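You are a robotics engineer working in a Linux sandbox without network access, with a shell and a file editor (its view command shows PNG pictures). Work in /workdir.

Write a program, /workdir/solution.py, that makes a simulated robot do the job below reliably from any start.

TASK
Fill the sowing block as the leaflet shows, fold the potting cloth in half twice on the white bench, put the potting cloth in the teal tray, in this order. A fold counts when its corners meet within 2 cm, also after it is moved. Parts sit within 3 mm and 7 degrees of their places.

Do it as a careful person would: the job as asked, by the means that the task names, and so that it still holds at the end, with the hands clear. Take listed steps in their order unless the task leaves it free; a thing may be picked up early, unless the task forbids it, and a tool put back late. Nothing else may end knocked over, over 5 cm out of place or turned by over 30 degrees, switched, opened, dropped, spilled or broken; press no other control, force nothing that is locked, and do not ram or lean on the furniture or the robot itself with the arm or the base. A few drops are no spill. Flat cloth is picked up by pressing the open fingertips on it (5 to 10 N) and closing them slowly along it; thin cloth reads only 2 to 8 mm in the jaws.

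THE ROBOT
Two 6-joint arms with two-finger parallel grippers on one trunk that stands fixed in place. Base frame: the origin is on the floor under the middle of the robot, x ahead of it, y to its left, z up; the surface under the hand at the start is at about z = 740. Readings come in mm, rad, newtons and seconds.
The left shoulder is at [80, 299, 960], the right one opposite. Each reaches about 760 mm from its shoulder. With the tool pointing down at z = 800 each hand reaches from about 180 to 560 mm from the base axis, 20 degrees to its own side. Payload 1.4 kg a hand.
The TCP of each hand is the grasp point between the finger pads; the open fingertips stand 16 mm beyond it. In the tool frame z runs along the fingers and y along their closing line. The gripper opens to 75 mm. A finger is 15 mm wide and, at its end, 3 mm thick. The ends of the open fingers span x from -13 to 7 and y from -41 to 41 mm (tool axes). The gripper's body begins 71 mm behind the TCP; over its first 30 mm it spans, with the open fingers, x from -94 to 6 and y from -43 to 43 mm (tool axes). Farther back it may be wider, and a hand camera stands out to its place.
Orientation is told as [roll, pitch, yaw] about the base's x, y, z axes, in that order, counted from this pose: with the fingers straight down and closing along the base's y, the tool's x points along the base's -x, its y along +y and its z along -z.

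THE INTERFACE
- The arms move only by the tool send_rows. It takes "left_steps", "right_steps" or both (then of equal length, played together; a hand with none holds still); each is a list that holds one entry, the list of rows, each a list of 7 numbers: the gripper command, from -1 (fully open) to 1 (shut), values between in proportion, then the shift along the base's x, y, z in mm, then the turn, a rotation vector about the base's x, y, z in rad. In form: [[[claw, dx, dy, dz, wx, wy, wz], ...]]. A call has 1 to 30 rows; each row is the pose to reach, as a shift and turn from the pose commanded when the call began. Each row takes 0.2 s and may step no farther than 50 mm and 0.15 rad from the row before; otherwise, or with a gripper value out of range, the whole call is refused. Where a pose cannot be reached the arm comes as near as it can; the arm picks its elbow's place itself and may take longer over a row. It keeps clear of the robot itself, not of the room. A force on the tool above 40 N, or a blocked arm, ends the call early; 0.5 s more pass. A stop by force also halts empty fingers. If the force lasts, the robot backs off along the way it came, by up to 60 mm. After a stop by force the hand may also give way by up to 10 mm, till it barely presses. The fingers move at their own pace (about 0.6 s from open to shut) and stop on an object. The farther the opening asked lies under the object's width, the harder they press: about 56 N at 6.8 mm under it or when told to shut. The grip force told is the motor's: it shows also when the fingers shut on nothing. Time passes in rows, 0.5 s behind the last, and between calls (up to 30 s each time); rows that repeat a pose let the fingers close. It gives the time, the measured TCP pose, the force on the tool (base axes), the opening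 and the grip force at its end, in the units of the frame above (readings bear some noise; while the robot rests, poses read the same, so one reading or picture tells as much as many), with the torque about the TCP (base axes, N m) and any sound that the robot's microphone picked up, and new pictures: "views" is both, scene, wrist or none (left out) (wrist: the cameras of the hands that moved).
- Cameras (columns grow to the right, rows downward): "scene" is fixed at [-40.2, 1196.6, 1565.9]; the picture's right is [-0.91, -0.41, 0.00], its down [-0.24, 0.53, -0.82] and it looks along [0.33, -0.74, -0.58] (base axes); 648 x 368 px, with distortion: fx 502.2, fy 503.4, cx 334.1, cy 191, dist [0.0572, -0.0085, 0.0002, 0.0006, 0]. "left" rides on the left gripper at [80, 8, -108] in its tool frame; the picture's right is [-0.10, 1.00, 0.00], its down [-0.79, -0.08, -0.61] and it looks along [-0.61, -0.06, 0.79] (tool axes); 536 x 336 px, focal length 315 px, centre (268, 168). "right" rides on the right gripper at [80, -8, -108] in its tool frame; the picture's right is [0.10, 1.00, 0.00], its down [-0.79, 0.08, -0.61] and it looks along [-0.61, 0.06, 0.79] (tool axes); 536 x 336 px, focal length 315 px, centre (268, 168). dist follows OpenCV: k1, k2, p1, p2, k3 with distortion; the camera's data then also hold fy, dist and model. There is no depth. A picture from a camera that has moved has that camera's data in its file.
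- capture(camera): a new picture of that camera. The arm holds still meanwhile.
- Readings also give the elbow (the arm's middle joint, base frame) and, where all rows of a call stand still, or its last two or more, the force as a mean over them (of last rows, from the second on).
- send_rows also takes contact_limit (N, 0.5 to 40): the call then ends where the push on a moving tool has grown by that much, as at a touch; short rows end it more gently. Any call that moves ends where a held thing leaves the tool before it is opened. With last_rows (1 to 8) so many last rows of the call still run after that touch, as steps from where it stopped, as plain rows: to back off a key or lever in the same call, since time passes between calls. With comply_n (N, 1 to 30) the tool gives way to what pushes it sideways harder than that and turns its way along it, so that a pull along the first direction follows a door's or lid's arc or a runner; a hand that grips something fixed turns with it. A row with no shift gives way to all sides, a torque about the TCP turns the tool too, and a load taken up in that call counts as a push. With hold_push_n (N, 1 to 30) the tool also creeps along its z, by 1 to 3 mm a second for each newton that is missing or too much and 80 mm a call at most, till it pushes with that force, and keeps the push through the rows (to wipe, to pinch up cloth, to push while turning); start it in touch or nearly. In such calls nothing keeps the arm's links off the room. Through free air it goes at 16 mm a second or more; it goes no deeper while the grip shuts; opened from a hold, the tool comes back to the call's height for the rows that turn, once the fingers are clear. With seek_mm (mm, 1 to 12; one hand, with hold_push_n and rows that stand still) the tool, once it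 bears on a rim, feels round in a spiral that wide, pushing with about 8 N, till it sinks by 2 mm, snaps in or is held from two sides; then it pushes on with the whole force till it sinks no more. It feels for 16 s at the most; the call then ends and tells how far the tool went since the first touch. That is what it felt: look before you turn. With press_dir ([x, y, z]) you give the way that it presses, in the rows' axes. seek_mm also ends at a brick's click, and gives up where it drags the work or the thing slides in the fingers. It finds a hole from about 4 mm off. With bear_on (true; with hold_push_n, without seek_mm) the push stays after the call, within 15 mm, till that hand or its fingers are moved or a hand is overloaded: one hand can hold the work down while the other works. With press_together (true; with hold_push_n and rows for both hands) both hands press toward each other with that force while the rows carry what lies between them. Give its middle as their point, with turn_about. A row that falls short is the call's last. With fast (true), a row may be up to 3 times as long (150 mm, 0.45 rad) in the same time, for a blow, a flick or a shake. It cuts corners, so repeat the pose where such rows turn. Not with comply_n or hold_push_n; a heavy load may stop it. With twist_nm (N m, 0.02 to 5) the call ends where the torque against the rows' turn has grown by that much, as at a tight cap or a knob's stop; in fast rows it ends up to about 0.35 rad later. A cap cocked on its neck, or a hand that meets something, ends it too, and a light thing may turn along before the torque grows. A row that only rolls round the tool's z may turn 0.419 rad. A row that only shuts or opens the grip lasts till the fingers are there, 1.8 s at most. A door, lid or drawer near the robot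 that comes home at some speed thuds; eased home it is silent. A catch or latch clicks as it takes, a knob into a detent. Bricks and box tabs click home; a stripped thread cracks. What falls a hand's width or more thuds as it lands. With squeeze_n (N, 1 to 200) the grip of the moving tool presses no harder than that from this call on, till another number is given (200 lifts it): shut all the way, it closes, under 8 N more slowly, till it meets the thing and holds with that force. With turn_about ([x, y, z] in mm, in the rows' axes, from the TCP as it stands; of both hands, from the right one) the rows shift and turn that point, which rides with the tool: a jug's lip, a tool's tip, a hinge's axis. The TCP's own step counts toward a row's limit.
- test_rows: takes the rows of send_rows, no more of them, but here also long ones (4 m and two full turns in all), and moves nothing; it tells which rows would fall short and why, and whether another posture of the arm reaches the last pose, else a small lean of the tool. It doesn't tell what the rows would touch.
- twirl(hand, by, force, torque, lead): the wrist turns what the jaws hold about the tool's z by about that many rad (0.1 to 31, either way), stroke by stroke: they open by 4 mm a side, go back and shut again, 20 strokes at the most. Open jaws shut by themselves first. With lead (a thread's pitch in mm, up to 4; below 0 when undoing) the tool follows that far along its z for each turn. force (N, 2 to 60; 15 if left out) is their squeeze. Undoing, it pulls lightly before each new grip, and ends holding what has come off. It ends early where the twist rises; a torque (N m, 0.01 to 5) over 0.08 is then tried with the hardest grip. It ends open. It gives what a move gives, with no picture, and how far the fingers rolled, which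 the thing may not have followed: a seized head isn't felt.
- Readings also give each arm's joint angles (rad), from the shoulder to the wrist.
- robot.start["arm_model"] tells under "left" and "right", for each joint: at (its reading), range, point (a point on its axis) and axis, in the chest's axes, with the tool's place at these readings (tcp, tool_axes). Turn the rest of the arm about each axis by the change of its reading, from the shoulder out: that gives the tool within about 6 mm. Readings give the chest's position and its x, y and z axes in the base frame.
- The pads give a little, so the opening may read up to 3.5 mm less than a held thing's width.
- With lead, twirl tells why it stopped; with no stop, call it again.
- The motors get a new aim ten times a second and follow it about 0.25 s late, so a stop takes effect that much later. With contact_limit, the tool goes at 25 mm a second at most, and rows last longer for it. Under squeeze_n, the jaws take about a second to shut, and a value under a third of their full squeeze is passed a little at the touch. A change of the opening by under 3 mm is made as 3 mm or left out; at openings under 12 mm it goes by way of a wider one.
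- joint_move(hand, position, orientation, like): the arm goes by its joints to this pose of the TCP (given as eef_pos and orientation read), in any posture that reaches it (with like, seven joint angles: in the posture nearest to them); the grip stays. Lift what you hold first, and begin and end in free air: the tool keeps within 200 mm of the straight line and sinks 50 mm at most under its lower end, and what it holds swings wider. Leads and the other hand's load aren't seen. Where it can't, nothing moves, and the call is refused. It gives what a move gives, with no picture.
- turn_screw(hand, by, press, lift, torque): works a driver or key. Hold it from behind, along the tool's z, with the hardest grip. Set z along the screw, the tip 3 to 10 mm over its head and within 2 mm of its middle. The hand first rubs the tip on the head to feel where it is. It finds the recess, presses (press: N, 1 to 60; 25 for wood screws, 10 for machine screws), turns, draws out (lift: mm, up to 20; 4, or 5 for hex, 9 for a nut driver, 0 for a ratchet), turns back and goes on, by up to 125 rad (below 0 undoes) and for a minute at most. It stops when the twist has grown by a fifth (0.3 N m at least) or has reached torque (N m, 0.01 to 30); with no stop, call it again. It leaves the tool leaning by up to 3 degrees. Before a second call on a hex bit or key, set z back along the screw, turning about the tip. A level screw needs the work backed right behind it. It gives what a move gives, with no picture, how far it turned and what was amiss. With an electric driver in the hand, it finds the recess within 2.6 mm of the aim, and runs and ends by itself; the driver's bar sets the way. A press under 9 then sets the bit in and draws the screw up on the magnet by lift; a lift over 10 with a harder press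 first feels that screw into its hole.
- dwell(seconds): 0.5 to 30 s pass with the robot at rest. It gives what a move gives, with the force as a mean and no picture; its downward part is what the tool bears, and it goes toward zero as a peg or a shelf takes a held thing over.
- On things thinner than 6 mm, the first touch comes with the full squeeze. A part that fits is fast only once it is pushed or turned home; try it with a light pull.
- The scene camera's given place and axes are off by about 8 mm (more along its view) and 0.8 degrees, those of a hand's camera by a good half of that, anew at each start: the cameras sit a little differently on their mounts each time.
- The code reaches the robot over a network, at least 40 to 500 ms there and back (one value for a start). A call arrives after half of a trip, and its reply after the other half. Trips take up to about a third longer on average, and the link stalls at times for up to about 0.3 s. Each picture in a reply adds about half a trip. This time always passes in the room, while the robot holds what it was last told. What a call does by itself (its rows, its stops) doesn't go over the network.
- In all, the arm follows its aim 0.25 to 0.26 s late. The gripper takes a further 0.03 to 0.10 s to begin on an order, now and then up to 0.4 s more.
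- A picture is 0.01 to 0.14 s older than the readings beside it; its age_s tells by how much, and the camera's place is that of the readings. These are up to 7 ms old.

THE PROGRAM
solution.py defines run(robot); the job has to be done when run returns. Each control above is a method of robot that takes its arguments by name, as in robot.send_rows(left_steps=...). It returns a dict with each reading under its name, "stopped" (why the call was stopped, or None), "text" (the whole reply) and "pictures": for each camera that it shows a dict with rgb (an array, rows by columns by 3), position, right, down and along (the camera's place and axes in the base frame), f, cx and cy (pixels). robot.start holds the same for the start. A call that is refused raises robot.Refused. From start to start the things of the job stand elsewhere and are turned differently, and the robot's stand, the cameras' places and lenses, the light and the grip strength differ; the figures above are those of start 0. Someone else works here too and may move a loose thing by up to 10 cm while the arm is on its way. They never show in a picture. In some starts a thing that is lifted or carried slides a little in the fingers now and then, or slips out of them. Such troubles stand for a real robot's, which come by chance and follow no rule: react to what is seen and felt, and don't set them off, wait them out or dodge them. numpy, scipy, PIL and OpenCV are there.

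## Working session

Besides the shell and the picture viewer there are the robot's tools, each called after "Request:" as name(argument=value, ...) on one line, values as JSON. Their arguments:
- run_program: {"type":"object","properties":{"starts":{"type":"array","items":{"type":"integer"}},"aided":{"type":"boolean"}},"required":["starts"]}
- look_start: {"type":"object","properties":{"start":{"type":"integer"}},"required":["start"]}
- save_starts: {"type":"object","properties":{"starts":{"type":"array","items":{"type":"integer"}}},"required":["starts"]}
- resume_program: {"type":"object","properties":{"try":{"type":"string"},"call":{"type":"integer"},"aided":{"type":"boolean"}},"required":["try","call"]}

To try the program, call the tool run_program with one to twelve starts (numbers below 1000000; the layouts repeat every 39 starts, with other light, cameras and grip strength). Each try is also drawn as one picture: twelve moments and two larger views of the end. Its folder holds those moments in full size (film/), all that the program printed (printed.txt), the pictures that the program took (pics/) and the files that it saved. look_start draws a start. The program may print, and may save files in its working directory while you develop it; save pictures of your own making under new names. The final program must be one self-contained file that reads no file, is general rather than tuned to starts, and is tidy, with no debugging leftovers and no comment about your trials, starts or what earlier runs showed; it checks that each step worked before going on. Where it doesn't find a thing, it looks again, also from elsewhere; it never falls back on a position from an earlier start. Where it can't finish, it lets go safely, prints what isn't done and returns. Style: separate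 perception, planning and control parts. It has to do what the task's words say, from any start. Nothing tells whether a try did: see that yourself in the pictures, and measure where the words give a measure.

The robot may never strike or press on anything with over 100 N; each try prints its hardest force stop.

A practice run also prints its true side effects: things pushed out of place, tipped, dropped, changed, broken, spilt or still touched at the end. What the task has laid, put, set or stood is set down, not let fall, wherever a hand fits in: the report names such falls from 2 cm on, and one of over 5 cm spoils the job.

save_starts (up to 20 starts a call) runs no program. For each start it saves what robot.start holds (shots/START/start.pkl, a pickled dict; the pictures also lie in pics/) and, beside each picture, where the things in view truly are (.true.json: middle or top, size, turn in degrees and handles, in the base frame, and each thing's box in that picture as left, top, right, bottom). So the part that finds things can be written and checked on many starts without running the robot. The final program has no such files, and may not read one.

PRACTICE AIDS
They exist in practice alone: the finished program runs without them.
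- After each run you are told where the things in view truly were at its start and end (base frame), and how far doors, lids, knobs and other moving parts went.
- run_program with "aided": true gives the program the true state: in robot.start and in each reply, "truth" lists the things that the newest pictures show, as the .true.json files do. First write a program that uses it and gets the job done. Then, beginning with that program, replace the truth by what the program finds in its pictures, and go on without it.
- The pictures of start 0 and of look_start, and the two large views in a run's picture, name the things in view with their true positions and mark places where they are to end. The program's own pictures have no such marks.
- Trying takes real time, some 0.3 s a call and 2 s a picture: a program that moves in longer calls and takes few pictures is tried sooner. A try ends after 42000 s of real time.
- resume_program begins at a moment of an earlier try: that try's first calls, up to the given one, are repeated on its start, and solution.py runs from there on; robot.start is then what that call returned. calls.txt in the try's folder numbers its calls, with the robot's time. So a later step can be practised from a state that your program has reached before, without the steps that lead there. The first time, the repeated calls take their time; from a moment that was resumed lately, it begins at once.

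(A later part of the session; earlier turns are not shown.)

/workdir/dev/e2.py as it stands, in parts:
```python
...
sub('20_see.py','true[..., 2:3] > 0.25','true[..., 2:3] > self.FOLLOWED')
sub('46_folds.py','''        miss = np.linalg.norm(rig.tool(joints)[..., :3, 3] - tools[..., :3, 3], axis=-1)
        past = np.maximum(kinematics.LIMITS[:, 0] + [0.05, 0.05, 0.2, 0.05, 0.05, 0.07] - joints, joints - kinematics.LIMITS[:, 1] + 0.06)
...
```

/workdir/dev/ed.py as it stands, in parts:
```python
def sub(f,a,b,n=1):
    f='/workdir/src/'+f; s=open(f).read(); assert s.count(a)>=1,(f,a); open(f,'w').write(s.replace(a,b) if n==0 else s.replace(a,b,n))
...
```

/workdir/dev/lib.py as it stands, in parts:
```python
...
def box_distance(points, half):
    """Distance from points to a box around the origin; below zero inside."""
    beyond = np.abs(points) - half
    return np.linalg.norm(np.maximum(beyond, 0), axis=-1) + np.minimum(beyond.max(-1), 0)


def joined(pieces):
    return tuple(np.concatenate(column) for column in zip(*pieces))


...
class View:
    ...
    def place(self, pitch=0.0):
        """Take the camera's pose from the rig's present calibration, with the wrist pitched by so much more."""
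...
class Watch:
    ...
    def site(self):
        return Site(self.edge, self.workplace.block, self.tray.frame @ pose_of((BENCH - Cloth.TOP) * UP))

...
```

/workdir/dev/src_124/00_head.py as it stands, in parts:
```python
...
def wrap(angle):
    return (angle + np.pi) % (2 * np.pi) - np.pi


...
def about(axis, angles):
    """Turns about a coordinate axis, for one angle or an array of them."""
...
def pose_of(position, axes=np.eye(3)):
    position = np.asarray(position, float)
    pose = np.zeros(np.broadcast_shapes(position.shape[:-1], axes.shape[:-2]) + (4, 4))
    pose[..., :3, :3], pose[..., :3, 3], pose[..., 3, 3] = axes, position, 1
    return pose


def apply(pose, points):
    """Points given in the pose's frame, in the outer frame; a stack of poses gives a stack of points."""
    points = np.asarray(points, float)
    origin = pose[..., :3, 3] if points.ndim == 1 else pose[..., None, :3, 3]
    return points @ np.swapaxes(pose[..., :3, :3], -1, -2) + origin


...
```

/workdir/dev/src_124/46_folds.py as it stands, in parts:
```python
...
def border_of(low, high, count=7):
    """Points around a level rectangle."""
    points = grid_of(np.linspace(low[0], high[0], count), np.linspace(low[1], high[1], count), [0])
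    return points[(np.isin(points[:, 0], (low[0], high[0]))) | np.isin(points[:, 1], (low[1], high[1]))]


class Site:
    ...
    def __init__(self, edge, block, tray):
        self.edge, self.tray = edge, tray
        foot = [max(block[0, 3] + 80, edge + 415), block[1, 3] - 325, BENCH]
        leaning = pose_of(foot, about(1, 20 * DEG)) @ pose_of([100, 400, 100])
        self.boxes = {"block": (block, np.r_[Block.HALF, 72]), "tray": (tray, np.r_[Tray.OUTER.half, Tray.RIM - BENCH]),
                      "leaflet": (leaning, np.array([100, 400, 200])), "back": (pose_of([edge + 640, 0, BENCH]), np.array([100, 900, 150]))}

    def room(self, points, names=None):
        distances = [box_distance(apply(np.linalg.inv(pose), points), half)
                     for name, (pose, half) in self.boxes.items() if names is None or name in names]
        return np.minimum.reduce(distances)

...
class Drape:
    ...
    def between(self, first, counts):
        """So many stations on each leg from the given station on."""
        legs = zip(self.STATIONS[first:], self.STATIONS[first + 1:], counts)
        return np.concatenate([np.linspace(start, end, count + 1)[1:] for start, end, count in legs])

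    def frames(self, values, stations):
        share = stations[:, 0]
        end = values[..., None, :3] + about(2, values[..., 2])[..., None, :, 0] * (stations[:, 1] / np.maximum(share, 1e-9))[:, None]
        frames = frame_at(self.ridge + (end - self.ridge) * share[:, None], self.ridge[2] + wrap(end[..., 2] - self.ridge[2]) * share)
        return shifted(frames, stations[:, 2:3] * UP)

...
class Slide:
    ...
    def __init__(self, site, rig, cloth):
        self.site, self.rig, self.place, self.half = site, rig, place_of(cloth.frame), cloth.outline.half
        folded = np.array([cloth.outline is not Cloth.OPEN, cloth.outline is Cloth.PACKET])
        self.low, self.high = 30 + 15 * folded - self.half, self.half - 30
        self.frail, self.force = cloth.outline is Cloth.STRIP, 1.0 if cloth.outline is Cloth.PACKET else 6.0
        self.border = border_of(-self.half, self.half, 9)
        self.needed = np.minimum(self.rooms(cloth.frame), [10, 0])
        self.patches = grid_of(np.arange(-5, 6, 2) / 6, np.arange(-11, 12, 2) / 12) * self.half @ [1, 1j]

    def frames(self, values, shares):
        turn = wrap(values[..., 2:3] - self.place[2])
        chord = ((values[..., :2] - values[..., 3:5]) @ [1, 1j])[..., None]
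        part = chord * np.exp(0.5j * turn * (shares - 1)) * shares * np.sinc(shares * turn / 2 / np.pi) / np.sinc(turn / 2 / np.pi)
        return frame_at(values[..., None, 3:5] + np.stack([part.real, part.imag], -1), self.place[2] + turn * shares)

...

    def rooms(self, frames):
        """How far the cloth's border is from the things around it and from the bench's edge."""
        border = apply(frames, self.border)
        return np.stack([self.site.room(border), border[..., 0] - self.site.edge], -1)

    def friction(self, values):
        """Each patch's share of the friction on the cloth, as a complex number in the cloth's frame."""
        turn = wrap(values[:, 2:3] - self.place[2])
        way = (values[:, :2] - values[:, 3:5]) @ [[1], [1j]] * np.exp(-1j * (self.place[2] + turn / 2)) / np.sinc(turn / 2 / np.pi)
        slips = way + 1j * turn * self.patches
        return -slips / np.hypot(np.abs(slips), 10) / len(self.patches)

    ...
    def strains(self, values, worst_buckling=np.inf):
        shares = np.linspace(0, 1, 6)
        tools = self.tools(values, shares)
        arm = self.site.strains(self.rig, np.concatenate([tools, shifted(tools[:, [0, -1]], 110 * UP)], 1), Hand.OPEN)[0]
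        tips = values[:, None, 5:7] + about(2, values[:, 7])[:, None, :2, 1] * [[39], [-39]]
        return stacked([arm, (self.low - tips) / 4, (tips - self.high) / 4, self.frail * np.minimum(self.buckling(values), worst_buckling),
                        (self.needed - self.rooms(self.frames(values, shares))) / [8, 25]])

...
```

```bash
cd /workdir/dev && cat > e.py <<'E'
from ed import *
sub('46_folds.py','''np.array([100, 900, 150]))}
''','''np.array([100, 900, 150]))}
        self.corners = joined(apply(pose, border_of(-half, half, 2)) for pose, half in (self.boxes["block"], self.boxes["tray"]))
''')
sub('46_folds.py','''        self.border = border_of(-self.half, self.half, 9)
        self.needed = np.minimum(self.rooms(cloth.frame), [10, 0])
''','''        self.corners = border_of(-self.half, self.half, 2)
        self.cramped = np.maximum(self.crowding(cloth.frame), 0)
''')
between('46_folds.py','    def rooms(self, frames):','    def friction(','''    def crowding(self, frames):
        """How much too near the cloth's corners are to the things around it, theirs to the cloth, and the cloth to the bench's edge."""
        corners, others = apply(frames, self.corners), apply(np.linalg.inv(frames), self.site.corners)[..., :2]
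        rooms = np.concatenate([self.site.room(corners), box_distance(others, self.half)], -1)
        return np.concatenate([(6 - rooms) / 6, (self.site.edge - corners[..., 0]) / 25], -1)

    def sweep(self, values):
        """The worst crowding in each part of the way. The cloth turns a little less than the hand."""
        shares, spot = np.linspace(0, 1, 36), values[:, None, 5:8] * [1, 1, 0]
        lag = about(2, (self.FOLLOWED - 1) / 2 * wrap(values[:, 2:3] - self.place[2]) * shares)
        return self.crowding(self.frames(values, shares) @ pose_of(spot, lag) @ pose_of(-spot)).reshape(len(values), 6, 6, -1).max(2)

''')
sub('46_folds.py',"(self.needed - self.rooms(self.frames(values, shares))) / [8, 25]])","self.sweep(values)])")
E
PYTHONPATH=. python3 e.py; grep -n "def pose_of" -A8 ../src/00_head.py; echo "" > devrun.py; ./build.sh; rm -rf ../__pycache__; cat fake.py | cut -c1-250; time ./dry.sh 0 5 21 17
```

```text
67:def pose_of(position, axes=np.eye(3)):
68-    position = np.asarray(position, float)
69-    pose = np.zeros(np.broadcast_shapes(position.shape[:-1], axes.shape[:-2]) + (4, 4))
70-    pose[..., :3, :3], pose[..., :3, 3], pose[..., 3, 3] = axes, position, 1
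71-    return pose
72-
73-
74-def apply(pose, points):
75-    """Points given in the pose's frame, in the outer frame; a stack of poses gives a stack of points."""
"""dry run of solution.py with a perfect robot and an ideal cloth"""
import sys,os,numpy as np,pickle; sys.path.insert(0,'/workdir'); from common import *
LAY=pickle.load(open('/workdir/dev/layouts.pkl','rb')); os.makedirs('/tmp/fk',exist_ok=True); os.chdir('/tmp/fk')
import solution as S
class Fake:
    Refused=ValueError
    def __init__(s,n):
        s.start=dict(load(n)); s.T=truth(n); s.start['truth']=list(s.T.values()); s.t=0
        s.P={a:S.read_pose(s.start,a) for a in ('left','right')}; s.g={a:75. for a in s.P}; s.k={a:S.Kinematics(s.start,a) for a in s.P}; s.wr=999
    def reply(s):
        r=dict(stopped=None,text='',time_s=s.t,truth=list(s.T.values()),pictures={})
        for a,P in s.P.items(): r.update({a+'_eef_pos':P[:3,3].tolist(),a+'_orientation':Rot.from_matrix(P[:3,:3]@S.about(1,-np.pi)).as_euler('xyz').tolist(),a+'_finger_gap':max(s.g[a],2.),a+'_contact_force':[0,0,0]})
        return r
    def send_rows(s,**k):
        ways={}
        for a in s.P:
            if a+'_steps' in k:
                rows=np.array(k[a+'_steps'][0]); d=np.diff(np.r_[np.zeros((1,6)),rows[:,1:]],axis=0); R=Rot.from_rotvec(np.r_[np.zeros((1,3)),rows[:,4:]])
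                assert np.linalg.norm(d[:,:3],axis=1).max()<=50.01 and (R[1:]*R[:-1].inv()).magnitude().max()<=.1501,('step',a,np.linalg.norm(d[:,:3],axis=1).max(),(R[1:]*R[:-1].inv()).magnitude().max())
                ways[a]=S.nudged(s.P[a],rows[:,1:]); s.P[a]=ways[a][-1]; s.g[a]=(1-rows[-1,0])*37.5; n=len(rows)
        d=S.room_between(*[S.arm_balls(s.k[a],s.k[a].inverse(ways.get(a,s.P[a][None]))) for a in s.P]); s.wr=min(s.wr,d.min()); d.min()<10 and print("CLOSE",S._CLOCK[0],d.argmin(),n,round(d.min()),end=" |")
        s.t+=n*.2+.5; return s.reply()
    def dwell(s,seconds): s.t+=seconds; return s.reply()
    def test_rows(s,**k): return dict(text='fine')
    def capture(s,camera): return dict(pictures={camera:s.start['pictures'][camera]})
if __name__=='__main__':
    tr=lambda o,f:S.Trace(o,f,np.zeros(20)); um=S.Watch.unmoved
    S.Watch.find_cloth=lambda s,g,*r:(s.look_over(S.apply(g[1],g[0].points),1),tr(*g))[1]; S.Watch.find_tray=lambda s,v=():None; S.Watch.unmoved=lambda *a:True; S.Watch.far_end=lambda s,f:f
    S.say=lambda *a: print(*a,end=' |') if str(a[0]).strip().startswith(tuple(os.environ.get('K','haul,slide,STOP').split(','))) else None
    for n in map(int,sys.argv[1:]):
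        l=LAY[n%39]; C=l['C']; c=C.mean(0); t=l['tray'] or [c[0],c[1]-320,-90]
        def survey(s): s.edge=max(160,l['edge']); s.tray=tr(S.Tray.OUTER,S.frame_at(t[:2],t[2]*S.DEG)); return tr(S.Cloth.OPEN,S.frame_at(c,S.heading(C[0]+C[3]-C[1]-C[2])-np.pi/2))
        S.Watch.survey=survey; S._CLOCK[:]=0,0; r=S.Recorder(Fake(n)); W=S.Workplace(r); W.block=S.pose_of([*l['block'][:2],768],S.about(2,l['block'][2]*S.DEG)); print(n,np.round(t),end=' ')
        try: F=S.Folding(W); F.fold_once(); F.fold_again(); F.put_away()
        except S.Failure as e: print('FAIL',e,end='')
        print(round(S._CLOCK[1]))
 File "/workdir/solution.py" line 78 in apply
 return points @ np.swapaxes(pose[... :3 :3] -1 -2) + origin
 ~~~~~~~^~~~~~~~~~~~~~~~~~~~~~~~~~~~~~~~~~~~~~~~
ValueError: matmul: Input operand 1 has a mismatch in its core dimension 0 with gufunc signature (n?k)(km?)->(n?m?) (size 3 is different from 6)
 File "/workdir/solution.py" line 78 in apply
 return points @ np.swapaxes(pose[... :3 :3] -1 -2) + origin
 ~~~~~~~^~~~~~~~~~~~~~~~~~~~~~~~~~~~~~~~~~~~~~~~
ValueError: matmul: Input operand 1 has a mismatch in its core dimension 0 with gufunc signature (n?k)(km?)->(n?m?) (size 3 is different from 6)
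 File "/workdir/solution.py" line 78 in apply
 return points @ np.swapaxes(pose[... :3 :3] -1 -2) + origin
 ~~~~~~~^~~~~~~~~~~~~~~~~~~~~~~~~~~~~~~~~~~~~~~~
ValueError: matmul: Input operand 1 has a mismatch in its core dimension 0 with gufunc signature (n?k)(km?)->(n?m?) (size 3 is different from 6)
 File "/workdir/solution.py" line 78 in apply
 return points @ np.swapaxes(pose[... :3 :3] -1 -2) + origin
 ~~~~~~~^~~~~~~~~~~~~~~~~~~~~~~~~~~~~~~~~~~~~~~~
ValueError: matmul: Input operand 1 has a mismatch in its core dimension 0 with gufunc signature (n?k)(km?)->(n?m?) (size 3 is different from 6)
real	0m17.084s
user	0m25.972s
sys	0m4.007s
```

```bash
cd /workdir; cat src/46_folds.py
```

```text
# ======================================================================================================
# Planning: work on the cloth
# ======================================================================================================

def border_of(low, high, count=7):
    """Points around a level rectangle."""
    points = grid_of(np.linspace(low[0], high[0], count), np.linspace(low[1], high[1], count), [0])
    return points[(np.isin(points[:, 0], (low[0], high[0]))) | np.isin(points[:, 1], (low[1], high[1]))]


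class Site:
    """The bench's front edge and the things around the cloth: the filled block, the tray, the leaflet and what stands at the back."""

    def __init__(self, edge, block, tray):
        self.edge, self.tray = edge, tray
        foot = [max(block[0, 3] + 80, edge + 415), block[1, 3] - 325, BENCH]
        leaning = pose_of(foot, about(1, 20 * DEG)) @ pose_of([100, 400, 100])
        self.boxes = {"block": (block, np.r_[Block.HALF, 72]), "tray": (tray, np.r_[Tray.OUTER.half, Tray.RIM - BENCH]),
                      "leaflet": (leaning, np.array([100, 400, 200])), "back": (pose_of([edge + 640, 0, BENCH]), np.array([100, 900, 150]))}
        self.corners = joined(apply(pose, border_of(-half, half, 2)) for pose, half in (self.boxes["block"], self.boxes["tray"]))

    def room(self, points, names=None):
        distances = [box_distance(apply(np.linalg.inv(pose), points), half)
                     for name, (pose, half) in self.boxes.items() if names is None or name in names]
        return np.minimum.reduce(distances)

    def hand_room(self, points):
        """A hand may also reach into the tray."""
        inside = (Tray.INNER - np.abs(apply(np.linalg.inv(self.tray), points)[..., :2])).min(-1)
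        return np.minimum(self.room(points, ("block", "leaflet", "back")), np.maximum(self.room(points, ("tray",)), inside))

    def strains(self, rig, tools, gap):
        """How far tool poses go past the comfortable limits of an arm and its surroundings; 2 is too far."""
        kinematics, joints = rig.kinematics, rig.joints_for(tools, 1)
        past = np.maximum(kinematics.LIMITS[:, 0] + [0.05, 0.05, 0.2, 0.05, 0.05, 0.07] - joints, joints - kinematics.LIMITS[:, 1] + 0.06)
        past[..., 2] += (joints[..., 2] == 0) * np.linalg.norm((kinematics.forward(joints) - tools)[..., :3, 3], axis=-1) / 25
        balls = Hand.balls(gap)
        balls = np.r_[balls[:-3:3], balls[-3:]]
        centres = apply(tools, balls[:, :3])
        room = np.minimum(self.hand_room(centres), np.where(balls[:, 2] < -10, centres[..., 2] - BENCH + 6, np.inf)) - balls[:, 3]
        others = np.stack([(14 - body_clearance(kinematics, joints, Hand.OPEN)) / 4, (12 - room.min(-1)) / 4], -1)
        return np.maximum(np.concatenate([past / [0.02, 0.02, 0.08, 0.025, 0.02, 0.025], others], -1), 0), joints


def best_values(rate, seeds, steps):
    """Least squares over stacked trials; rate gives strains and dislikes. Returns values and their worst strain."""
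    def misses(trials):
        return np.concatenate([part.reshape(len(trials), -1) for part in rate(trials)], 1)

    def slopes(values):
        table = misses(values + np.r_[np.zeros((1, len(steps))), np.diag(steps * 0.02)])
        return (table[1:] - table[0]).T / (steps * 0.02)

    fits = [least_squares(lambda values: misses(values[None])[0], seed, slopes, x_scale=steps, max_nfev=40, ftol=1e-3) for seed in seeds]
    values = min(fits, key=lambda fit: fit.cost).x
    return values, rate(values[None])[0].max()


def leaving(tool):
    """The way out of the laid cloth: back along the fingers, then up."""
    back = tool @ pose_of([0, 0, -35])
    return np.stack([back, shifted(back, 85 * UP)], -3)


def finger_tools(frames, offsets, lean, tilt, facing):
    """Tool poses that close along the x of level frames, with one fingertip at their origin and the grasp point so far ahead of it.

    lean points the fingers along x, tilt points them along y times facing.
    """
    leaning = frames[..., :3, :3] @ about(1, -lean)
    tips = frames[..., :3, 3] + leaning[..., 0] * np.asarray(offsets)[..., None]
    return Hand.on_tips(tips, leaning @ about(2, facing * np.pi / 2) @ about(1, np.pi - tilt))


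def stacked(parts):
    """The parts of a rating side by side, one row for each trial, counting only what is above zero."""
    return np.concatenate([np.maximum(part, 0).reshape(len(part), -1) for part in parts], 1)


class Pat:
    """A hand presses the packet's corners flat in the tray, since the pinch leaves the top one curled up.

    The values of a plan are the hand's yaw, tilt and lean.
    """

    GAP, FORCE, INSET = 6.0, 10.0, (11, 8)

    def __init__(self, site, rig, packet):
        border = apply(np.linalg.inv(packet.frame), packet.points)
        self.site, self.rig, self.spot = site, rig, apply(packet.frame, [*(border[[4, 5], [0, 1]] - self.INSET), 9])

    def tools(self, values):
        """Above the spot, near it and on it."""
        axes = about(2, values[..., 0]) @ about(0, values[..., 2]) @ about(1, np.pi - values[..., 1])
        return Hand.on_tips(self.spot + np.outer([110, 45, 0], UP), np.repeat(axes[..., None, :, :], 3, -3))

    def plan(self):
        """Finds the most upright hand that the arm can bring there; gives its worst strain."""
        def rate(values):
            return stacked([self.site.strains(self.rig, self.tools(values), self.GAP)[0]]), (values - liked) / leeway

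        liked, leeway = np.r_[heading(self.spot - self.rig.kinematics.base), 0, 0], np.array([60, 30, 25]) * DEG
        self.values, strain = best_values(rate, liked + leeway * np.array([[0, 0.7, 0], [1, 0.5, 0], [-1, 0.5, 0]]), leeway)
        return strain


class Drape:
    """The first fold: both hands pinch up a ridge across the cloth, lift it till the halves hang, and lay these down trailing.

    The ridge's frame has y along the ridge and x toward the trailing halves. The values of a plan are the place and
    yaw of that frame at the end and, for both hands, the tilt along the ridge at the pinch and afterwards, and the
    lean toward the trailing cloth when lifted, at touchdown and at the end.
    """

    GAP, FORCE, OFFSETS = 46.0, 12.0, (126, -134)
    # Share of the way to the laying frame, x in it, height, step apart, share of the second tilt and of the three leans.
    STATIONS = np.array([[0, 0, 110, 40, 0, 0, 0, 0], [0, 0, 45, 0, 0, 0, 0, 0], [0, 0, 0, 0, 0, 0, 0, 0], [0, 0, 192, 0, 0.2, 1, 0, 0],
                         [1, 213, 192, 0, 1, 0, 1, 0], [1, 213, 157, 0, 1, 0, 1, 0], [1, 203, 127, 0, 1, 0, 0.9, 0.1],
                         [1, 153, 122, 0, 1, 0, 0.7, 0.3], [1, 20, 22, 0, 1, 0, 0, 1], [1, 0, 8, 0, 1, 0, 0, 1]])

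    def __init__(self, site, rigs, cloth):
        self.site, self.rigs, self.ridge = site, rigs, place_of(cloth.frame @ Cloth.MIDDLE)

    def between(self, first, counts):
        """So many stations on each leg from the given station on."""
        legs = zip(self.STATIONS[first:], self.STATIONS[first + 1:], counts)
        return np.concatenate([np.linspace(start, end, count + 1)[1:] for start, end, count in legs])

    def frames(self, values, stations):
        share = stations[:, 0]
        end = values[..., None, :3] + about(2, values[..., 2])[..., None, :, 0] * (stations[:, 1] / np.maximum(share, 1e-9))[:, None]
        frames = frame_at(self.ridge + (end - self.ridge) * share[:, None], self.ridge[2] + wrap(end[..., 2] - self.ridge[2]) * share)
        return shifted(frames, stations[:, 2:3] * UP)

    def tools(self, values, stations):
        frames, courses = self.frames(values, stations), []
        for hand, offset in enumerate(self.OFFSETS):
            tilts, leans = values[..., 3 + hand:7:2], values[..., 7 + hand::2]
            tilt = tilts[..., :1] + (tilts[..., 1:] - tilts[..., :1]) * stations[:, 4]
            spots = frames @ pose_of(np.outer(offset + np.sign(offset) * stations[:, 3], [0, 1, 0]))
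            courses.append(finger_tools(spots, 0.0, leans @ stations[:, 5:8].T, tilt, -np.sign(offset)))
        return courses

    def strains(self, values):
        stations = np.r_[self.STATIONS[:1], self.between(0, (1, 1, 2, 5, 1, 1, 1, 2, 1))]
        parts, balls = [], []
        for rig, tools in zip(self.rigs, self.tools(values, stations)):
            strains, joints = self.site.strains(rig, np.concatenate([tools, leaving(tools[:, -1])], 1), self.GAP)
            parts.append(strains)
            balls.append(arm_balls(rig.kinematics, joints))
        frames, (length, width) = self.frames(values, stations), Cloth.OPEN.half
        hanging = apply(frames[:, 4:10], grid_of([0], np.linspace(-width, width, 7), [14 - length]))
        swept = apply(frames[:, -1], border_of([-10, -width], [self.STATIONS[4, 1] + 15, width], 9))
        laid = apply(frames[:, -1], border_of([-10, -width], [length - 10, width], 2))
        return stacked([*parts, (18 - room_between(*balls)) / 4, (25 - self.site.room(hanging, ("block", "leaflet"))) / 10,
                        (6 - self.site.room(swept)) / 12, (self.site.edge + 4 - laid[..., 0]) / 8])

    def plan(self):
        """Finds the values nearest to the liked ones that the arms can carry out; gives their worst strain.

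        The folded cloth should come to lie where there is room to turn it.
        """
        def rate(values):
            lack = np.linalg.norm(Cloth.STRIP.half) + 12 - self.site.room(values[:, 1:2] * [0, 1, 0] + [liked[0] + 100, -20, BENCH], ("block", "tray"))
            return self.strains(values), np.c_[(values - liked) / leeway, (values[:, 5:7] - values[:, 3:5]) / (3 * DEG), np.maximum(lack, 0) / 15]

        liked = np.r_[max(self.site.edge + 30, 320), -60, np.array([0, 12, 12, 12, 12, 0, 0, 0, 0, 20, 20]) * DEG]
        leeway = np.r_[20, 70, np.array([6, 6, 6, 8, 8, 10, 10, 10, 10, 8, 8]) * DEG]
        self.values, strain = best_values(rate, liked + leeway * np.array([[0], [0.7], [-0.7]]), leeway)
        return strain

    @property
    def strip(self):
        """The frame of the folded cloth."""
        return frame_at(self.values, self.values[2]) @ pose_of([Cloth.STRIP.half[0] - 12, 0, 0])


@dataclass
class Pinch:
    """How a hand takes the strip's end. Its inner finger stands still on the cloth while the outer one closes on it.

    outer is where that finger starts, counted from the hem, and drop how much lower it runs; inset is counted from
    the strip's side, and slack is how far the hand then gives way toward the other.
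    """

    facing: int
    gap: float
    outer: float
    drop: float
    inset: float
    slack: float
    tilt: float

    @property
    def inner(self):
        return self.outer + self.gap


class Flip:
    """The second fold: both hands take the strip's near end, draw it up and lay it over onto the far end.

    The left hand has the open corner, the right one grips beside the first fold. Their outer fingers start on the
    bench and push the hems ahead of them, so that both layers buckle into the jaws. This takes up a little more of the
    upper layer, which would slip if the strip were dragged at once, so the end is first peeled up. After the laying
    the outer fingers stroke the pinched end out and press it down.

    The frames of the two ends lie at their open corners, with x away from the robot. The values of a plan are the
    near frame's place and yaw, the x in it where the end hangs, and for both hands the turn, lean and tilt at the
    pinch, in the hang and at the end.
    """

    PINCHES = (Pinch(-1, 46, -6.8, 1.3, 17, 0, 22 * DEG), Pinch(1, 44, -5, 0, 23, 6, 12 * DEG))
    FORCE, BITE, CREEP, OVERSHOOT, ASIDE, OPENING = 15.0, 36.6, 4.0, 9.0, 1.5, 30.0
    ABOVE, NEAR, ON, SHUT, RAISED, RISING, HANGING, OVER, DOWN, LAID, OPENED, STROKED, PRESSED, CLEAR = range(14)

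    def __init__(self, site, rigs, strip):
        self.site, self.rigs, self.far = site, rigs, None
        border = apply(np.linalg.inv(strip.frame), strip.points)
        self.near = strip.frame @ pose_of([border[4, 0], border[5, 1], 0], about(2, -90 * DEG))
        self.to_strip = np.linalg.inv(self.near) @ strip.frame
        sides = -self.PINCHES[0].inset, border[10, 0] - border[4, 0] + self.PINCHES[1].inset
        self.stations = [self.stations_of(*hand) for hand in zip(self.PINCHES, border[5, 1] - border[[5, 9], 1], sides)]

    def stations_of(self, pinch, hem, y):
        """Rows of frame (near, hang, far), the inner fingertip's x, y and z in it, gap, stage and share of the stage's lean."""
        x, gap, inside, length = hem + pinch.inner, pinch.gap, y + pinch.slack, Cloth.STRIP.half[1]
        crease, radius, stroked = self.OVERSHOOT - length, length - 12 - x, self.OPENING + self.OVERSHOOT - 11 - hem
        return np.array([
            [0, x, y - 25 * pinch.facing, 110, gap, 0, 1], [0, x, y, 45, gap, 0, 1], [0, x, y, 2, gap, 0, 1], [0, x + self.CREEP, y, 2, 0, 0, 1],
            [0, x + 16, inside, 18, 0, 0.1, 1], [0, x + 48, inside, 60, 0, 0.3, 1], [1, 0, inside, 170 - x, 0, 1, 1],
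            [2, crease + 0.25 * radius, inside, 0.97 * radius, 0, 1.35, 1], [2, crease + 0.8 * radius, inside, 0.58 * radius, 0, 1.7, 1],
            [2, self.OVERSHOOT - x, inside, 8, 0, 2, 1], [2, self.OVERSHOOT - x + 10, inside, 12, self.OPENING, 2, 0.2],
            *([2, stroked, inside, z, self.OPENING, 2, 0.2] for z in (12, 6, 90))])

    def ends(self, values):
        """The near frame and the far one. Till it is seen, the far end is expected where the hanging strip drags it."""
        near = frame_at(values, values[..., 2])
        return near, near @ pose_of((values[..., 3:4] + 221) * [1, 0, 0]) if self.far is None else np.broadcast_to(self.far, near.shape)

    def tools(self, values, hand, stations=None):
        pinch, stations = self.PINCHES[hand], self.stations[hand] if stations is None else stations
        (near, far), (which, _, _, _, gap, stage, share) = self.ends(values), stations.T
        hang = near[..., None, :, :] @ pose_of((values[..., 3:4] * which)[..., None] * [1, 0, 0])
        frames = np.where(which[:, None, None] < 2, hang, (far @ pose_of([0, self.ASIDE, 0]))[..., None, :, :])
        weights = np.maximum(1 - np.abs(stage[:, None] - np.arange(3)), 0)
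        turn, lean, tilt = np.moveaxis(weights @ values[..., 4 + 9 * hand:13 + 9 * hand].reshape(values.shape[:-1] + (3, 3)), -1, 0)
        lean = lean * share + weights[:, 0] * np.arctan(pinch.drop / np.maximum(gap, 12))
        return finger_tools(frames @ pose_of(stations[:, 1:4], about(2, turn)), -gap / 2, lean, tilt, pinch.facing)

    def shift_bite(self, shift):
        """Let the left hand take hold so much farther from the hem."""
        self.stations[0][:self.HANGING, 1] += shift

    def closing(self, hand, gaps):
        """The planned tool poses on the cloth at these gaps."""
        start, end = self.stations[hand][[self.ON, self.SHUT]]
        return self.tools(self.values, hand, end + np.outer(np.asarray(gaps) / self.PINCHES[hand].gap, start - end))

    def strains(self, values):
        tools = [self.tools(values, hand) for hand in (0, 1)]
        parts, joints = zip(*(self.site.strains(rig, course, self.OPENING) for rig, course in zip(self.rigs, tools)))
        arms = room_between(*(arm_balls(rig.kinematics, way) for rig, way in zip(self.rigs, joints)))
        balls = Hand.balls(20)[:-1]
        hands = room_between(*((apply(course[:, 1:], balls[:, :3]), balls[:, 3]) for course in tools))
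        crease = apply(self.ends(values)[1], grid_of([-2 * Cloth.PACKET.half[0]], [0, -2 * Cloth.PACKET.half[1]], [0]))
        return stacked([*parts, (12 - arms) / 4, (14 - hands) / 2, (self.site.edge + 12 - crease[..., 0]) / 8])

    def solve(self, liked, leeway, free, strains):
        """Finds the free values nearest to the liked ones that the arms can carry out; gives their worst strain."""
        def filled(chosen):
            values = np.tile(liked, (len(chosen), 1))
            values[:, free] = chosen
            return values

        def rate(chosen):
            values = filled(chosen)
            return strains(values), np.c_[(values - liked) / leeway, (values[:, [12, 21]] - values[:, [6, 15]]) / (5 * DEG)]

        chosen, strain = best_values(rate, [liked[free]], leeway[free])
        self.values = filled(chosen[None])[0]
        return strain

    def preferences(self, place):
        """The liked values with the near frame at a place, their leeway, and which of them may vary anywhere."""
        angles = [[0, lean * DEG, pinch.tilt] for pinch in self.PINCHES for lean in (0, -5, -30)]
        leeway = np.r_[25, 60, 10 * DEG, 25, np.tile([3, 3, 6, 10, 15, 6, 6, 6, 6], 2) * DEG]
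        return np.r_[place, -45, np.ravel(angles)], leeway, np.setdiff1d(np.arange(3, 22), [5, 14])

    def plan(self):
        """For the strip as it lies."""
        return self.solve(*self.preferences(place_of(self.near)), self.strains)

    def plan_end(self, far):
        """Anew from the hang on, for a far end that has been seen."""
        self.far = far
        return self.solve(self.values, self.preferences(np.zeros(3))[1], np.r_[10:13, 19:22], self.strains)

    def best_place(self):
        """The strip's place and yaw where the flip works best."""
        def strains(values):
            border = apply(self.ends(values)[0] @ self.to_strip, border_of(-Cloth.STRIP.half, Cloth.STRIP.half, 9))
            return stacked([self.strains(values), (15 - self.site.room(border)) / 12, (self.site.edge + 40 - border[..., 0]) / 10])

        liked, leeway, free = self.preferences([360, -20, 0])
        self.solve(liked, leeway, np.r_[:3, free], strains)
        return place_of(self.ends(self.values)[0] @ self.to_strip)

    @property
    def packet(self):
        """The frame of the folded cloth."""
        return self.ends(self.values)[1] @ pose_of([*-Cloth.PACKET.half, 0])


class Slide:
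    """One hand presses its open fingertips on the cloth and takes it along an arc over the bench.

    The spot is chosen so that a plain pull there gives the wanted turn, since a twist makes the layers slip, the
    more so the harder a packet is pressed. The fingertips stay on all layers and off the springy folds, and a strip
    must not buckle under the bench's friction.
    The values of a plan are the cloth's place and yaw at the end, its place at the start, the spot and the hand's
    yaw in the cloth's frame, and the hand's tilt at the start and at the end.
    """

    FOLLOWED = 0.85

    def __init__(self, site, rig, cloth):
        self.site, self.rig, self.place, self.half = site, rig, place_of(cloth.frame), cloth.outline.half
        folded = np.array([cloth.outline is not Cloth.OPEN, cloth.outline is Cloth.PACKET])
        self.low, self.high = 30 + 15 * folded - self.half, self.half - 30
        self.frail, self.force = cloth.outline is Cloth.STRIP, 1.0 if cloth.outline is Cloth.PACKET else 6.0
        self.corners = border_of(-self.half, self.half, 2)
        self.cramped = np.maximum(self.crowding(cloth.frame), 0)
        self.patches = grid_of(np.arange(-5, 6, 2) / 6, np.arange(-11, 12, 2) / 12) * self.half @ [1, 1j]

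    def frames(self, values, shares):
        turn = wrap(values[..., 2:3] - self.place[2])
        chord = ((values[..., :2] - values[..., 3:5]) @ [1, 1j])[..., None]
        part = chord * np.exp(0.5j * turn * (shares - 1)) * shares * np.sinc(shares * turn / 2 / np.pi) / np.sinc(turn / 2 / np.pi)
        return frame_at(values[..., None, 3:5] + np.stack([part.real, part.imag], -1), self.place[2] + turn * shares)

    def tools(self, values, shares):
        hands = self.frames(values, shares) @ pose_of(values[..., None, 5:8] * [1, 1, 0], about(2, values[..., 7:8]))
        tilt = values[..., 8:9] + (values[..., 9:] - values[..., 8:9]) * shares
        return Hand.on_tips(hands[..., :3, 3], hands[..., :3, :3] @ about(1, np.pi - tilt))

    def crowding(self, frames):
        """How much too near the cloth's corners are to the things around it, theirs to the cloth, and the cloth to the bench's edge."""
        corners, others = apply(frames, self.corners), apply(np.linalg.inv(frames), self.site.corners)[..., :2]
        rooms = np.concatenate([self.site.room(corners), box_distance(others, self.half)], -1)
        return np.concatenate([(6 - rooms) / 6, (self.site.edge - corners[..., 0]) / 25], -1)

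    def sweep(self, values):
        """The worst crowding in each part of the way. The cloth turns a little less than the hand."""
        shares, spot = np.linspace(0, 1, 36), values[:, None, 5:8] * [1, 1, 0]
        lag = about(2, (self.FOLLOWED - 1) / 2 * wrap(values[:, 2:3] - self.place[2]) * shares)
        return self.crowding(self.frames(values, shares) @ pose_of(spot, lag) @ pose_of(-spot)).reshape(len(values), 6, 6, -1).max(2)

    def friction(self, values):
        """Each patch's share of the friction on the cloth, as a complex number in the cloth's frame."""
        turn = wrap(values[:, 2:3] - self.place[2])
        way = (values[:, :2] - values[:, 3:5]) @ [[1], [1j]] * np.exp(-1j * (self.place[2] + turn / 2)) / np.sinc(turn / 2 / np.pi)
        slips = way + 1j * turn * self.patches
        return -slips / np.hypot(np.abs(slips), 10) / len(self.patches)

    def load(self, values):
        """The pull and the twist that the fingertips must give."""
        friction, levers = self.friction(values), self.patches - values[:, 5:7] @ [[1], [1j]]
        return -friction.sum(1), -(levers.conj() * friction).imag.sum(1)

    def buckling(self, values):
        """How much too hard a strip is twisted, and pushed together on its open and its folded side, in cuts each way from the spot."""
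        friction, levers = self.friction(values)[:, None], self.patches - 1j * (values[:, 6:7] + [0, 50, 0, -50])[..., None]
        beyond = np.clip(6 * levers.imag / self.half[1] + 0.5, 0, 1) - [[0], [0], [1], [1]]
        push, bend = -2.5 * (beyond * friction.imag).sum(2), 3 / self.half[0] * (beyond * (levers.conj() * friction).imag).sum(2)
        return np.c_[((push - bend).max(1) - 0.6) / 0.25, ((push + bend).max(1) - 1.7) / 0.25, (np.abs(self.load(values)[1]) - 44) / 7]

    def strains(self, values, worst_buckling=np.inf):
        shares = np.linspace(0, 1, 6)
        tools = self.tools(values, shares)
        arm = self.site.strains(self.rig, np.concatenate([tools, shifted(tools[:, [0, -1]], 110 * UP)], 1), Hand.OPEN)[0]
        tips = values[:, None, 5:7] + about(2, values[:, 7])[:, None, :2, 1] * [[39], [-39]]
        return stacked([arm, (self.low - tips) / 4, (tips - self.high) / 4, self.frail * np.minimum(self.buckling(values), worst_buckling),
                        self.sweep(values)])

    def dislikes(self, values):
        """The twist, how far the fingertips are from the cloth's leading side, and how far a strip must first go fold ahead."""
        (pull, twist), before = self.load(values), (self.place[:2] - values[:, 3:5]) @ about(2, self.place[2])[:2, 0]
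        behind = 0.8 * self.half.min() * np.abs(pull) - (values[:, 5:7] @ [1, -1j] * pull).real
        return np.c_[twist / 25, behind / 70, self.frail * np.maximum(before - 20, 0) / 12]

    def plan(self, goal, leeway, start_leeway):
        """The plan that comes nearest to the goal's place and yaw; gives its cost and its worst strain."""
        def rate(values):
            return self.strains(values), np.c_[(values[:, :5] - liked) / leeway, self.dislikes(values), values[:, 8:] / (35 * DEG)]

        liked, leeway = np.r_[goal, self.place[:2]], np.r_[leeway, start_leeway, start_leeway]
        facing = heading((goal[:2] + self.place[:2]) / 2 - self.rig.kinematics.base[:2]) - self.place[2] - wrap(goal[2] - self.place[2]) / 2
        seeds = [np.r_[liked, 0, y, facing + swing, 0.2, 0.2] for y in self.half[1] * np.array([-0.4, 0.4]) for swing in (0, -0.8, 0.8)]
        self.values = best_values(rate, seeds, np.r_[leeway, 30, 30, 0.3, 0.2, 0.2])[0]
        return sum((part**2).sum() for part in rate(self.values[None])), self.strains(self.values[None], 2.4).max()


def best_slide(site, rigs, cloth, goal, leeway):
    """The better arm's next slide toward the goal, and its worst strain.

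    Where the way is tight, the cloth is only taken roughly there, or first to a place from which that can be done.
    """
    def best(aim, leeway, start_leeway=0.1):
        slides = [Slide(site, rig, cloth) for rig in rigs]
        ratings = [slide.plan(aim, leeway, start_leeway) for slide in slides]
        return slides[ratings.index(min(ratings))], min(ratings)[1]

    rough = [40, 60, leeway[2]]
    for slack in (leeway, rough):
        slide, strain = best(goal, slack)
        if strain < 1.3:
            return slide, strain
    later, easier = best(goal, rough, 50)
    if easier < strain - 0.4 and np.linalg.norm(later.values[3:5] - later.place[:2]) > 12:
        return min((slide, strain), best(np.r_[later.values[3:5], later.place[2]], leeway), key=lambda pair: pair[1])
    return slide, strain


class Haul:
    """A hand grips the packet across its last fold, raises that edge and trails the rest over the tray's rim.

    The upper finger comes down on the front of the round fold, since behind its crest it would roll up the top layer.
    A fold that slopes like a ramp escapes this grip, so with each miss that finger starts farther back.
    The values of a plan are the packet's place and yaw at the start, how far aside and how turned it ends in the
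    tray, and the hand's tilt along the fold and its lean toward the trailing cloth, each at the grip and at the end.
    """

    GAP, OPENING, LEAN, THINNEST = 42.0, 22.0, 40 * DEG, 1.0
    ABOVE, NEAR, ON, SHUT, RAISED, OVER, ACROSS, DOWN, LAID = range(9)
    # Frame (the fold at the start, the packet at the end), the lower fingertip's x and z in it, gap and share of the second angles.
    STATIONS = np.array([[0, -45, 110, GAP, 0], [0, -40, 35, GAP, 0], [0, -26.5, -1, GAP, 0], [0, 11, -1, 0, 0], [0, -9, 65, 0, 0.1],
                         [1, 76, 65, 0, 0.5], [1, -30, 65, 0, 0.9], [1, -68, 30, 0, 1], [1, -72, 12, 0, 1]])

    def __init__(self, site, rig, packet, misses=0):
        self.site, self.rig, self.start = site, rig, place_of(packet.frame)
        self.fold = pose_of([apply(np.linalg.inv(packet.frame), packet.points[12])[0], 0, 0])
        self.stations = self.STATIONS.copy()
        self.stations[[self.ON, self.SHUT], 1] += np.minimum(misses * np.array([7, 2.5]), [28, 5])
        self.stations[self.SHUT, 2] -= 2 * min(misses, 1)
        self.middle = frame_at(site.tray[:2, 3], (heading(site.tray[:3, 0]) - np.pi / 4) % (np.pi / 2) + np.pi / 4)

    def ends(self, values):
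        """The packet's frames at the start and in the tray."""
        return frame_at(values, values[..., 2]), self.middle @ pose_of(values[..., 3:4] * [0, 1, 0], about(2, values[..., 4]))

    def tools(self, values):
        (start, end), (which, x, z, gap, share) = self.ends(values), self.stations.T
        frames = np.where(which[:, None, None] < 1, (start @ self.fold)[..., None, :, :], end[..., None, :, :])
        tilt, lean = (values[..., k:k + 1] + (values[..., k + 1:k + 2] - values[..., k:k + 1]) * share for k in (5, 7))
        return finger_tools(frames @ pose_of(np.c_[x, 0 * x, z]), gap / 2, lean, tilt, -1)

    def bends(self, values):
        """How far the packet turns on its way to the tray, how far that way runs across it, and its length."""
        start, end = self.ends(values)
        turn, way = wrap(values[:, 2] - heading(end[:, :3, 0])), (start @ self.fold)[:, :3, 3] - apply(end, [self.STATIONS[self.OVER, 1], 0, 0])
        return turn, wrap(heading(way) - values[:, 2] + turn / 2), np.linalg.norm(way, axis=1)

    def strains(self, values):
        tools, (turn, across, length) = self.tools(values), self.bends(values)
        carrying = np.concatenate([tools[:, self.SHUT:], leaving(tools[:, -1])], 1)
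        corners = apply(np.linalg.inv(self.site.tray) @ self.ends(values)[1], border_of(-Cloth.PACKET.half, Cloth.PACKET.half, 2))
        return stacked([self.site.strains(self.rig, tools[:, :self.SHUT], self.GAP)[0],
                        self.site.strains(self.rig, carrying, self.OPENING)[0], (np.abs(corners[..., :2]) - Tray.INNER + 8) / 3,
                        (np.abs(turn) - 22 * DEG) / (8 * DEG), (np.abs(across) - 16 * DEG) / (8 * DEG), (length - 170) / 40])

    def solve(self, free, more):
        """Finds the free values nearest to the liked ones, heeding more strains; gives the worst strain."""
        def rate(chosen):
            values = np.tile(liked, (len(chosen), 1))
            values[:, free] = chosen
            bends = np.transpose(self.bends(values)) - [0, 0, 90]
            dislikes = np.c_[(values - liked) / leeway, (values[:, 6] - values[:, 5]) / (15 * DEG), bends / [15 * DEG, 8 * DEG, 25]]
            return stacked([self.strains(values), *more(values)]), dislikes

        liked, leeway = np.r_[self.start, 0, 0, 0, 0, self.LEAN, 28 * DEG], np.r_[150, 500, 5, 6, np.array([6, 25, 25, 3, 10]) * DEG]
        seed = np.r_[place_of(self.middle @ pose_of([255, 0, 0])), liked[3:]]
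        self.values = liked.copy()
        seeds = seed, seed + leeway * [0, 0, 0, 0, 0, 1, 1, 0, -1]
        self.values[free], strain = best_values(rate, [seed[free] for seed in seeds], np.r_[30, 30, 0.2, leeway[3:]][free])
        return strain

    def plan(self):
        """For the packet as it lies."""
        return self.solve(np.arange(3, 9), lambda values: [])

    def best_place(self):
        """The packet's place and yaw where the haul works best."""
        def more(values):
            border = apply(self.ends(values)[0], border_of(-Cloth.PACKET.half, Cloth.PACKET.half))
            return (30 - self.site.room(border)) / 12, (self.site.edge + 25 - border[..., 0]) / 10

        self.solve(np.arange(9), more)
        return self.values[:3]
```

```bash
cd /workdir; cat dev/build.sh; cat dev/dry.sh; wc -l src/*; grep -n "def joined\|def border_of\|def apply" -A6 src/*.py | head -60
```

```text
#!/bin/bash
# build.sh [experiment.py] : dev build with recorder;  build.sh final : tidy build
cd /workdir
if [ "$1" = final ]; then cat src/*.py | grep -v '# DEV$' > solution.py; else
cat src/*.py dev/devhead.py > dev/lib.py
if [ -n "$1" ]; then (cd dev; cat lib.py cals.py "$@") > solution.py; else cat dev/lib.py dev/devrun.py > solution.py; fi; fi
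python3 -m py_compile solution.py
#!/bin/bash
cd /workdir/dev; echo "$@" | tr ' ' '\n' | xargs -P 2 -I{} sh -c 'K=drape,flip,haul,slide,pat OMP_NUM_THREADS=1 OPENBLAS_NUM_THREADS=1 python3 fake.py {} > /tmp/fk_{}.txt 2>&1'
python3 - "$@" <<'P'
import re,sys
for i in sys.argv[1:]:
    t=open(f'/tmp/fk_{i}.txt').read()
    for w,k in (('drape','D'),('flip','F')): t=re.sub(w+r' ([\d.]+) \[([^,]*),([^,]*),([^,]*),[^\]]*\]',k+r'\1(\2\3\4)',t)
    t=re.sub(r'haul (\d\d+\.\d|[3-9]\.\d) \[[^\]]*\] \|','',t); t=re.sub(r'flip inf False \||CLOSE [\d ]* (10|9) \|','',t)
    t=re.sub(r'slide (\d) ([\d.]+) \[[^\]]*\] \[[^\]]*\]',r's\1:\2',t)
    print(re.sub(r' +',' ',t.strip().replace(',',''))[-300:])
P
   157 src/00_head.py
   158 src/10_things.py
    90 src/12_parts.py
   324 src/20_see.py
   114 src/25_seeparts.py
   100 src/28_seecloth.py
   135 src/40_plan.py
   174 src/44_grasps.py
   500 src/46_folds.py
   174 src/60_control.py
    78 src/64_press.py
   224 src/70_survey.py
   204 src/74_fill.py
   104 src/76_watch.py
   229 src/78_fold.py
    21 src/90_run.py
  2786 total
src/00_head.py:74:def apply(pose, points):
src/00_head.py-75-    """Points given in the pose's frame, in the outer frame; a stack of poses gives a stack of points."""
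src/00_head.py-76-    points = np.asarray(points, float)
src/00_head.py-77-    origin = pose[..., :3, 3] if points.ndim == 1 else pose[..., None, :3, 3]
src/00_head.py-78-    return points @ np.swapaxes(pose[..., :3, :3], -1, -2) + origin
src/00_head.py-79-
src/00_head.py-80-
--
src/10_things.py:25:def joined(pieces):
src/10_things.py-26-    return tuple(np.concatenate(column) for column in zip(*pieces))
src/10_things.py-27-
src/10_things.py-28-
src/10_things.py-29-class Hand:
src/10_things.py-30-    """The gripper's shape in the tool frame."""
src/10_things.py-31-
--
src/46_folds.py:7:def border_of(low, high, count=7):
src/46_folds.py-8-    """Points around a level rectangle."""
src/46_folds.py-9-    points = grid_of(np.linspace(low[0], high[0], count), np.linspace(low[1], high[1], count), [0])
src/46_folds.py-10-    return points[(np.isin(points[:, 0], (low[0], high[0]))) | np.isin(points[:, 1], (low[1], high[1]))]
src/46_folds.py-11-
src/46_folds.py-12-
src/46_folds.py-13-class Site:
```

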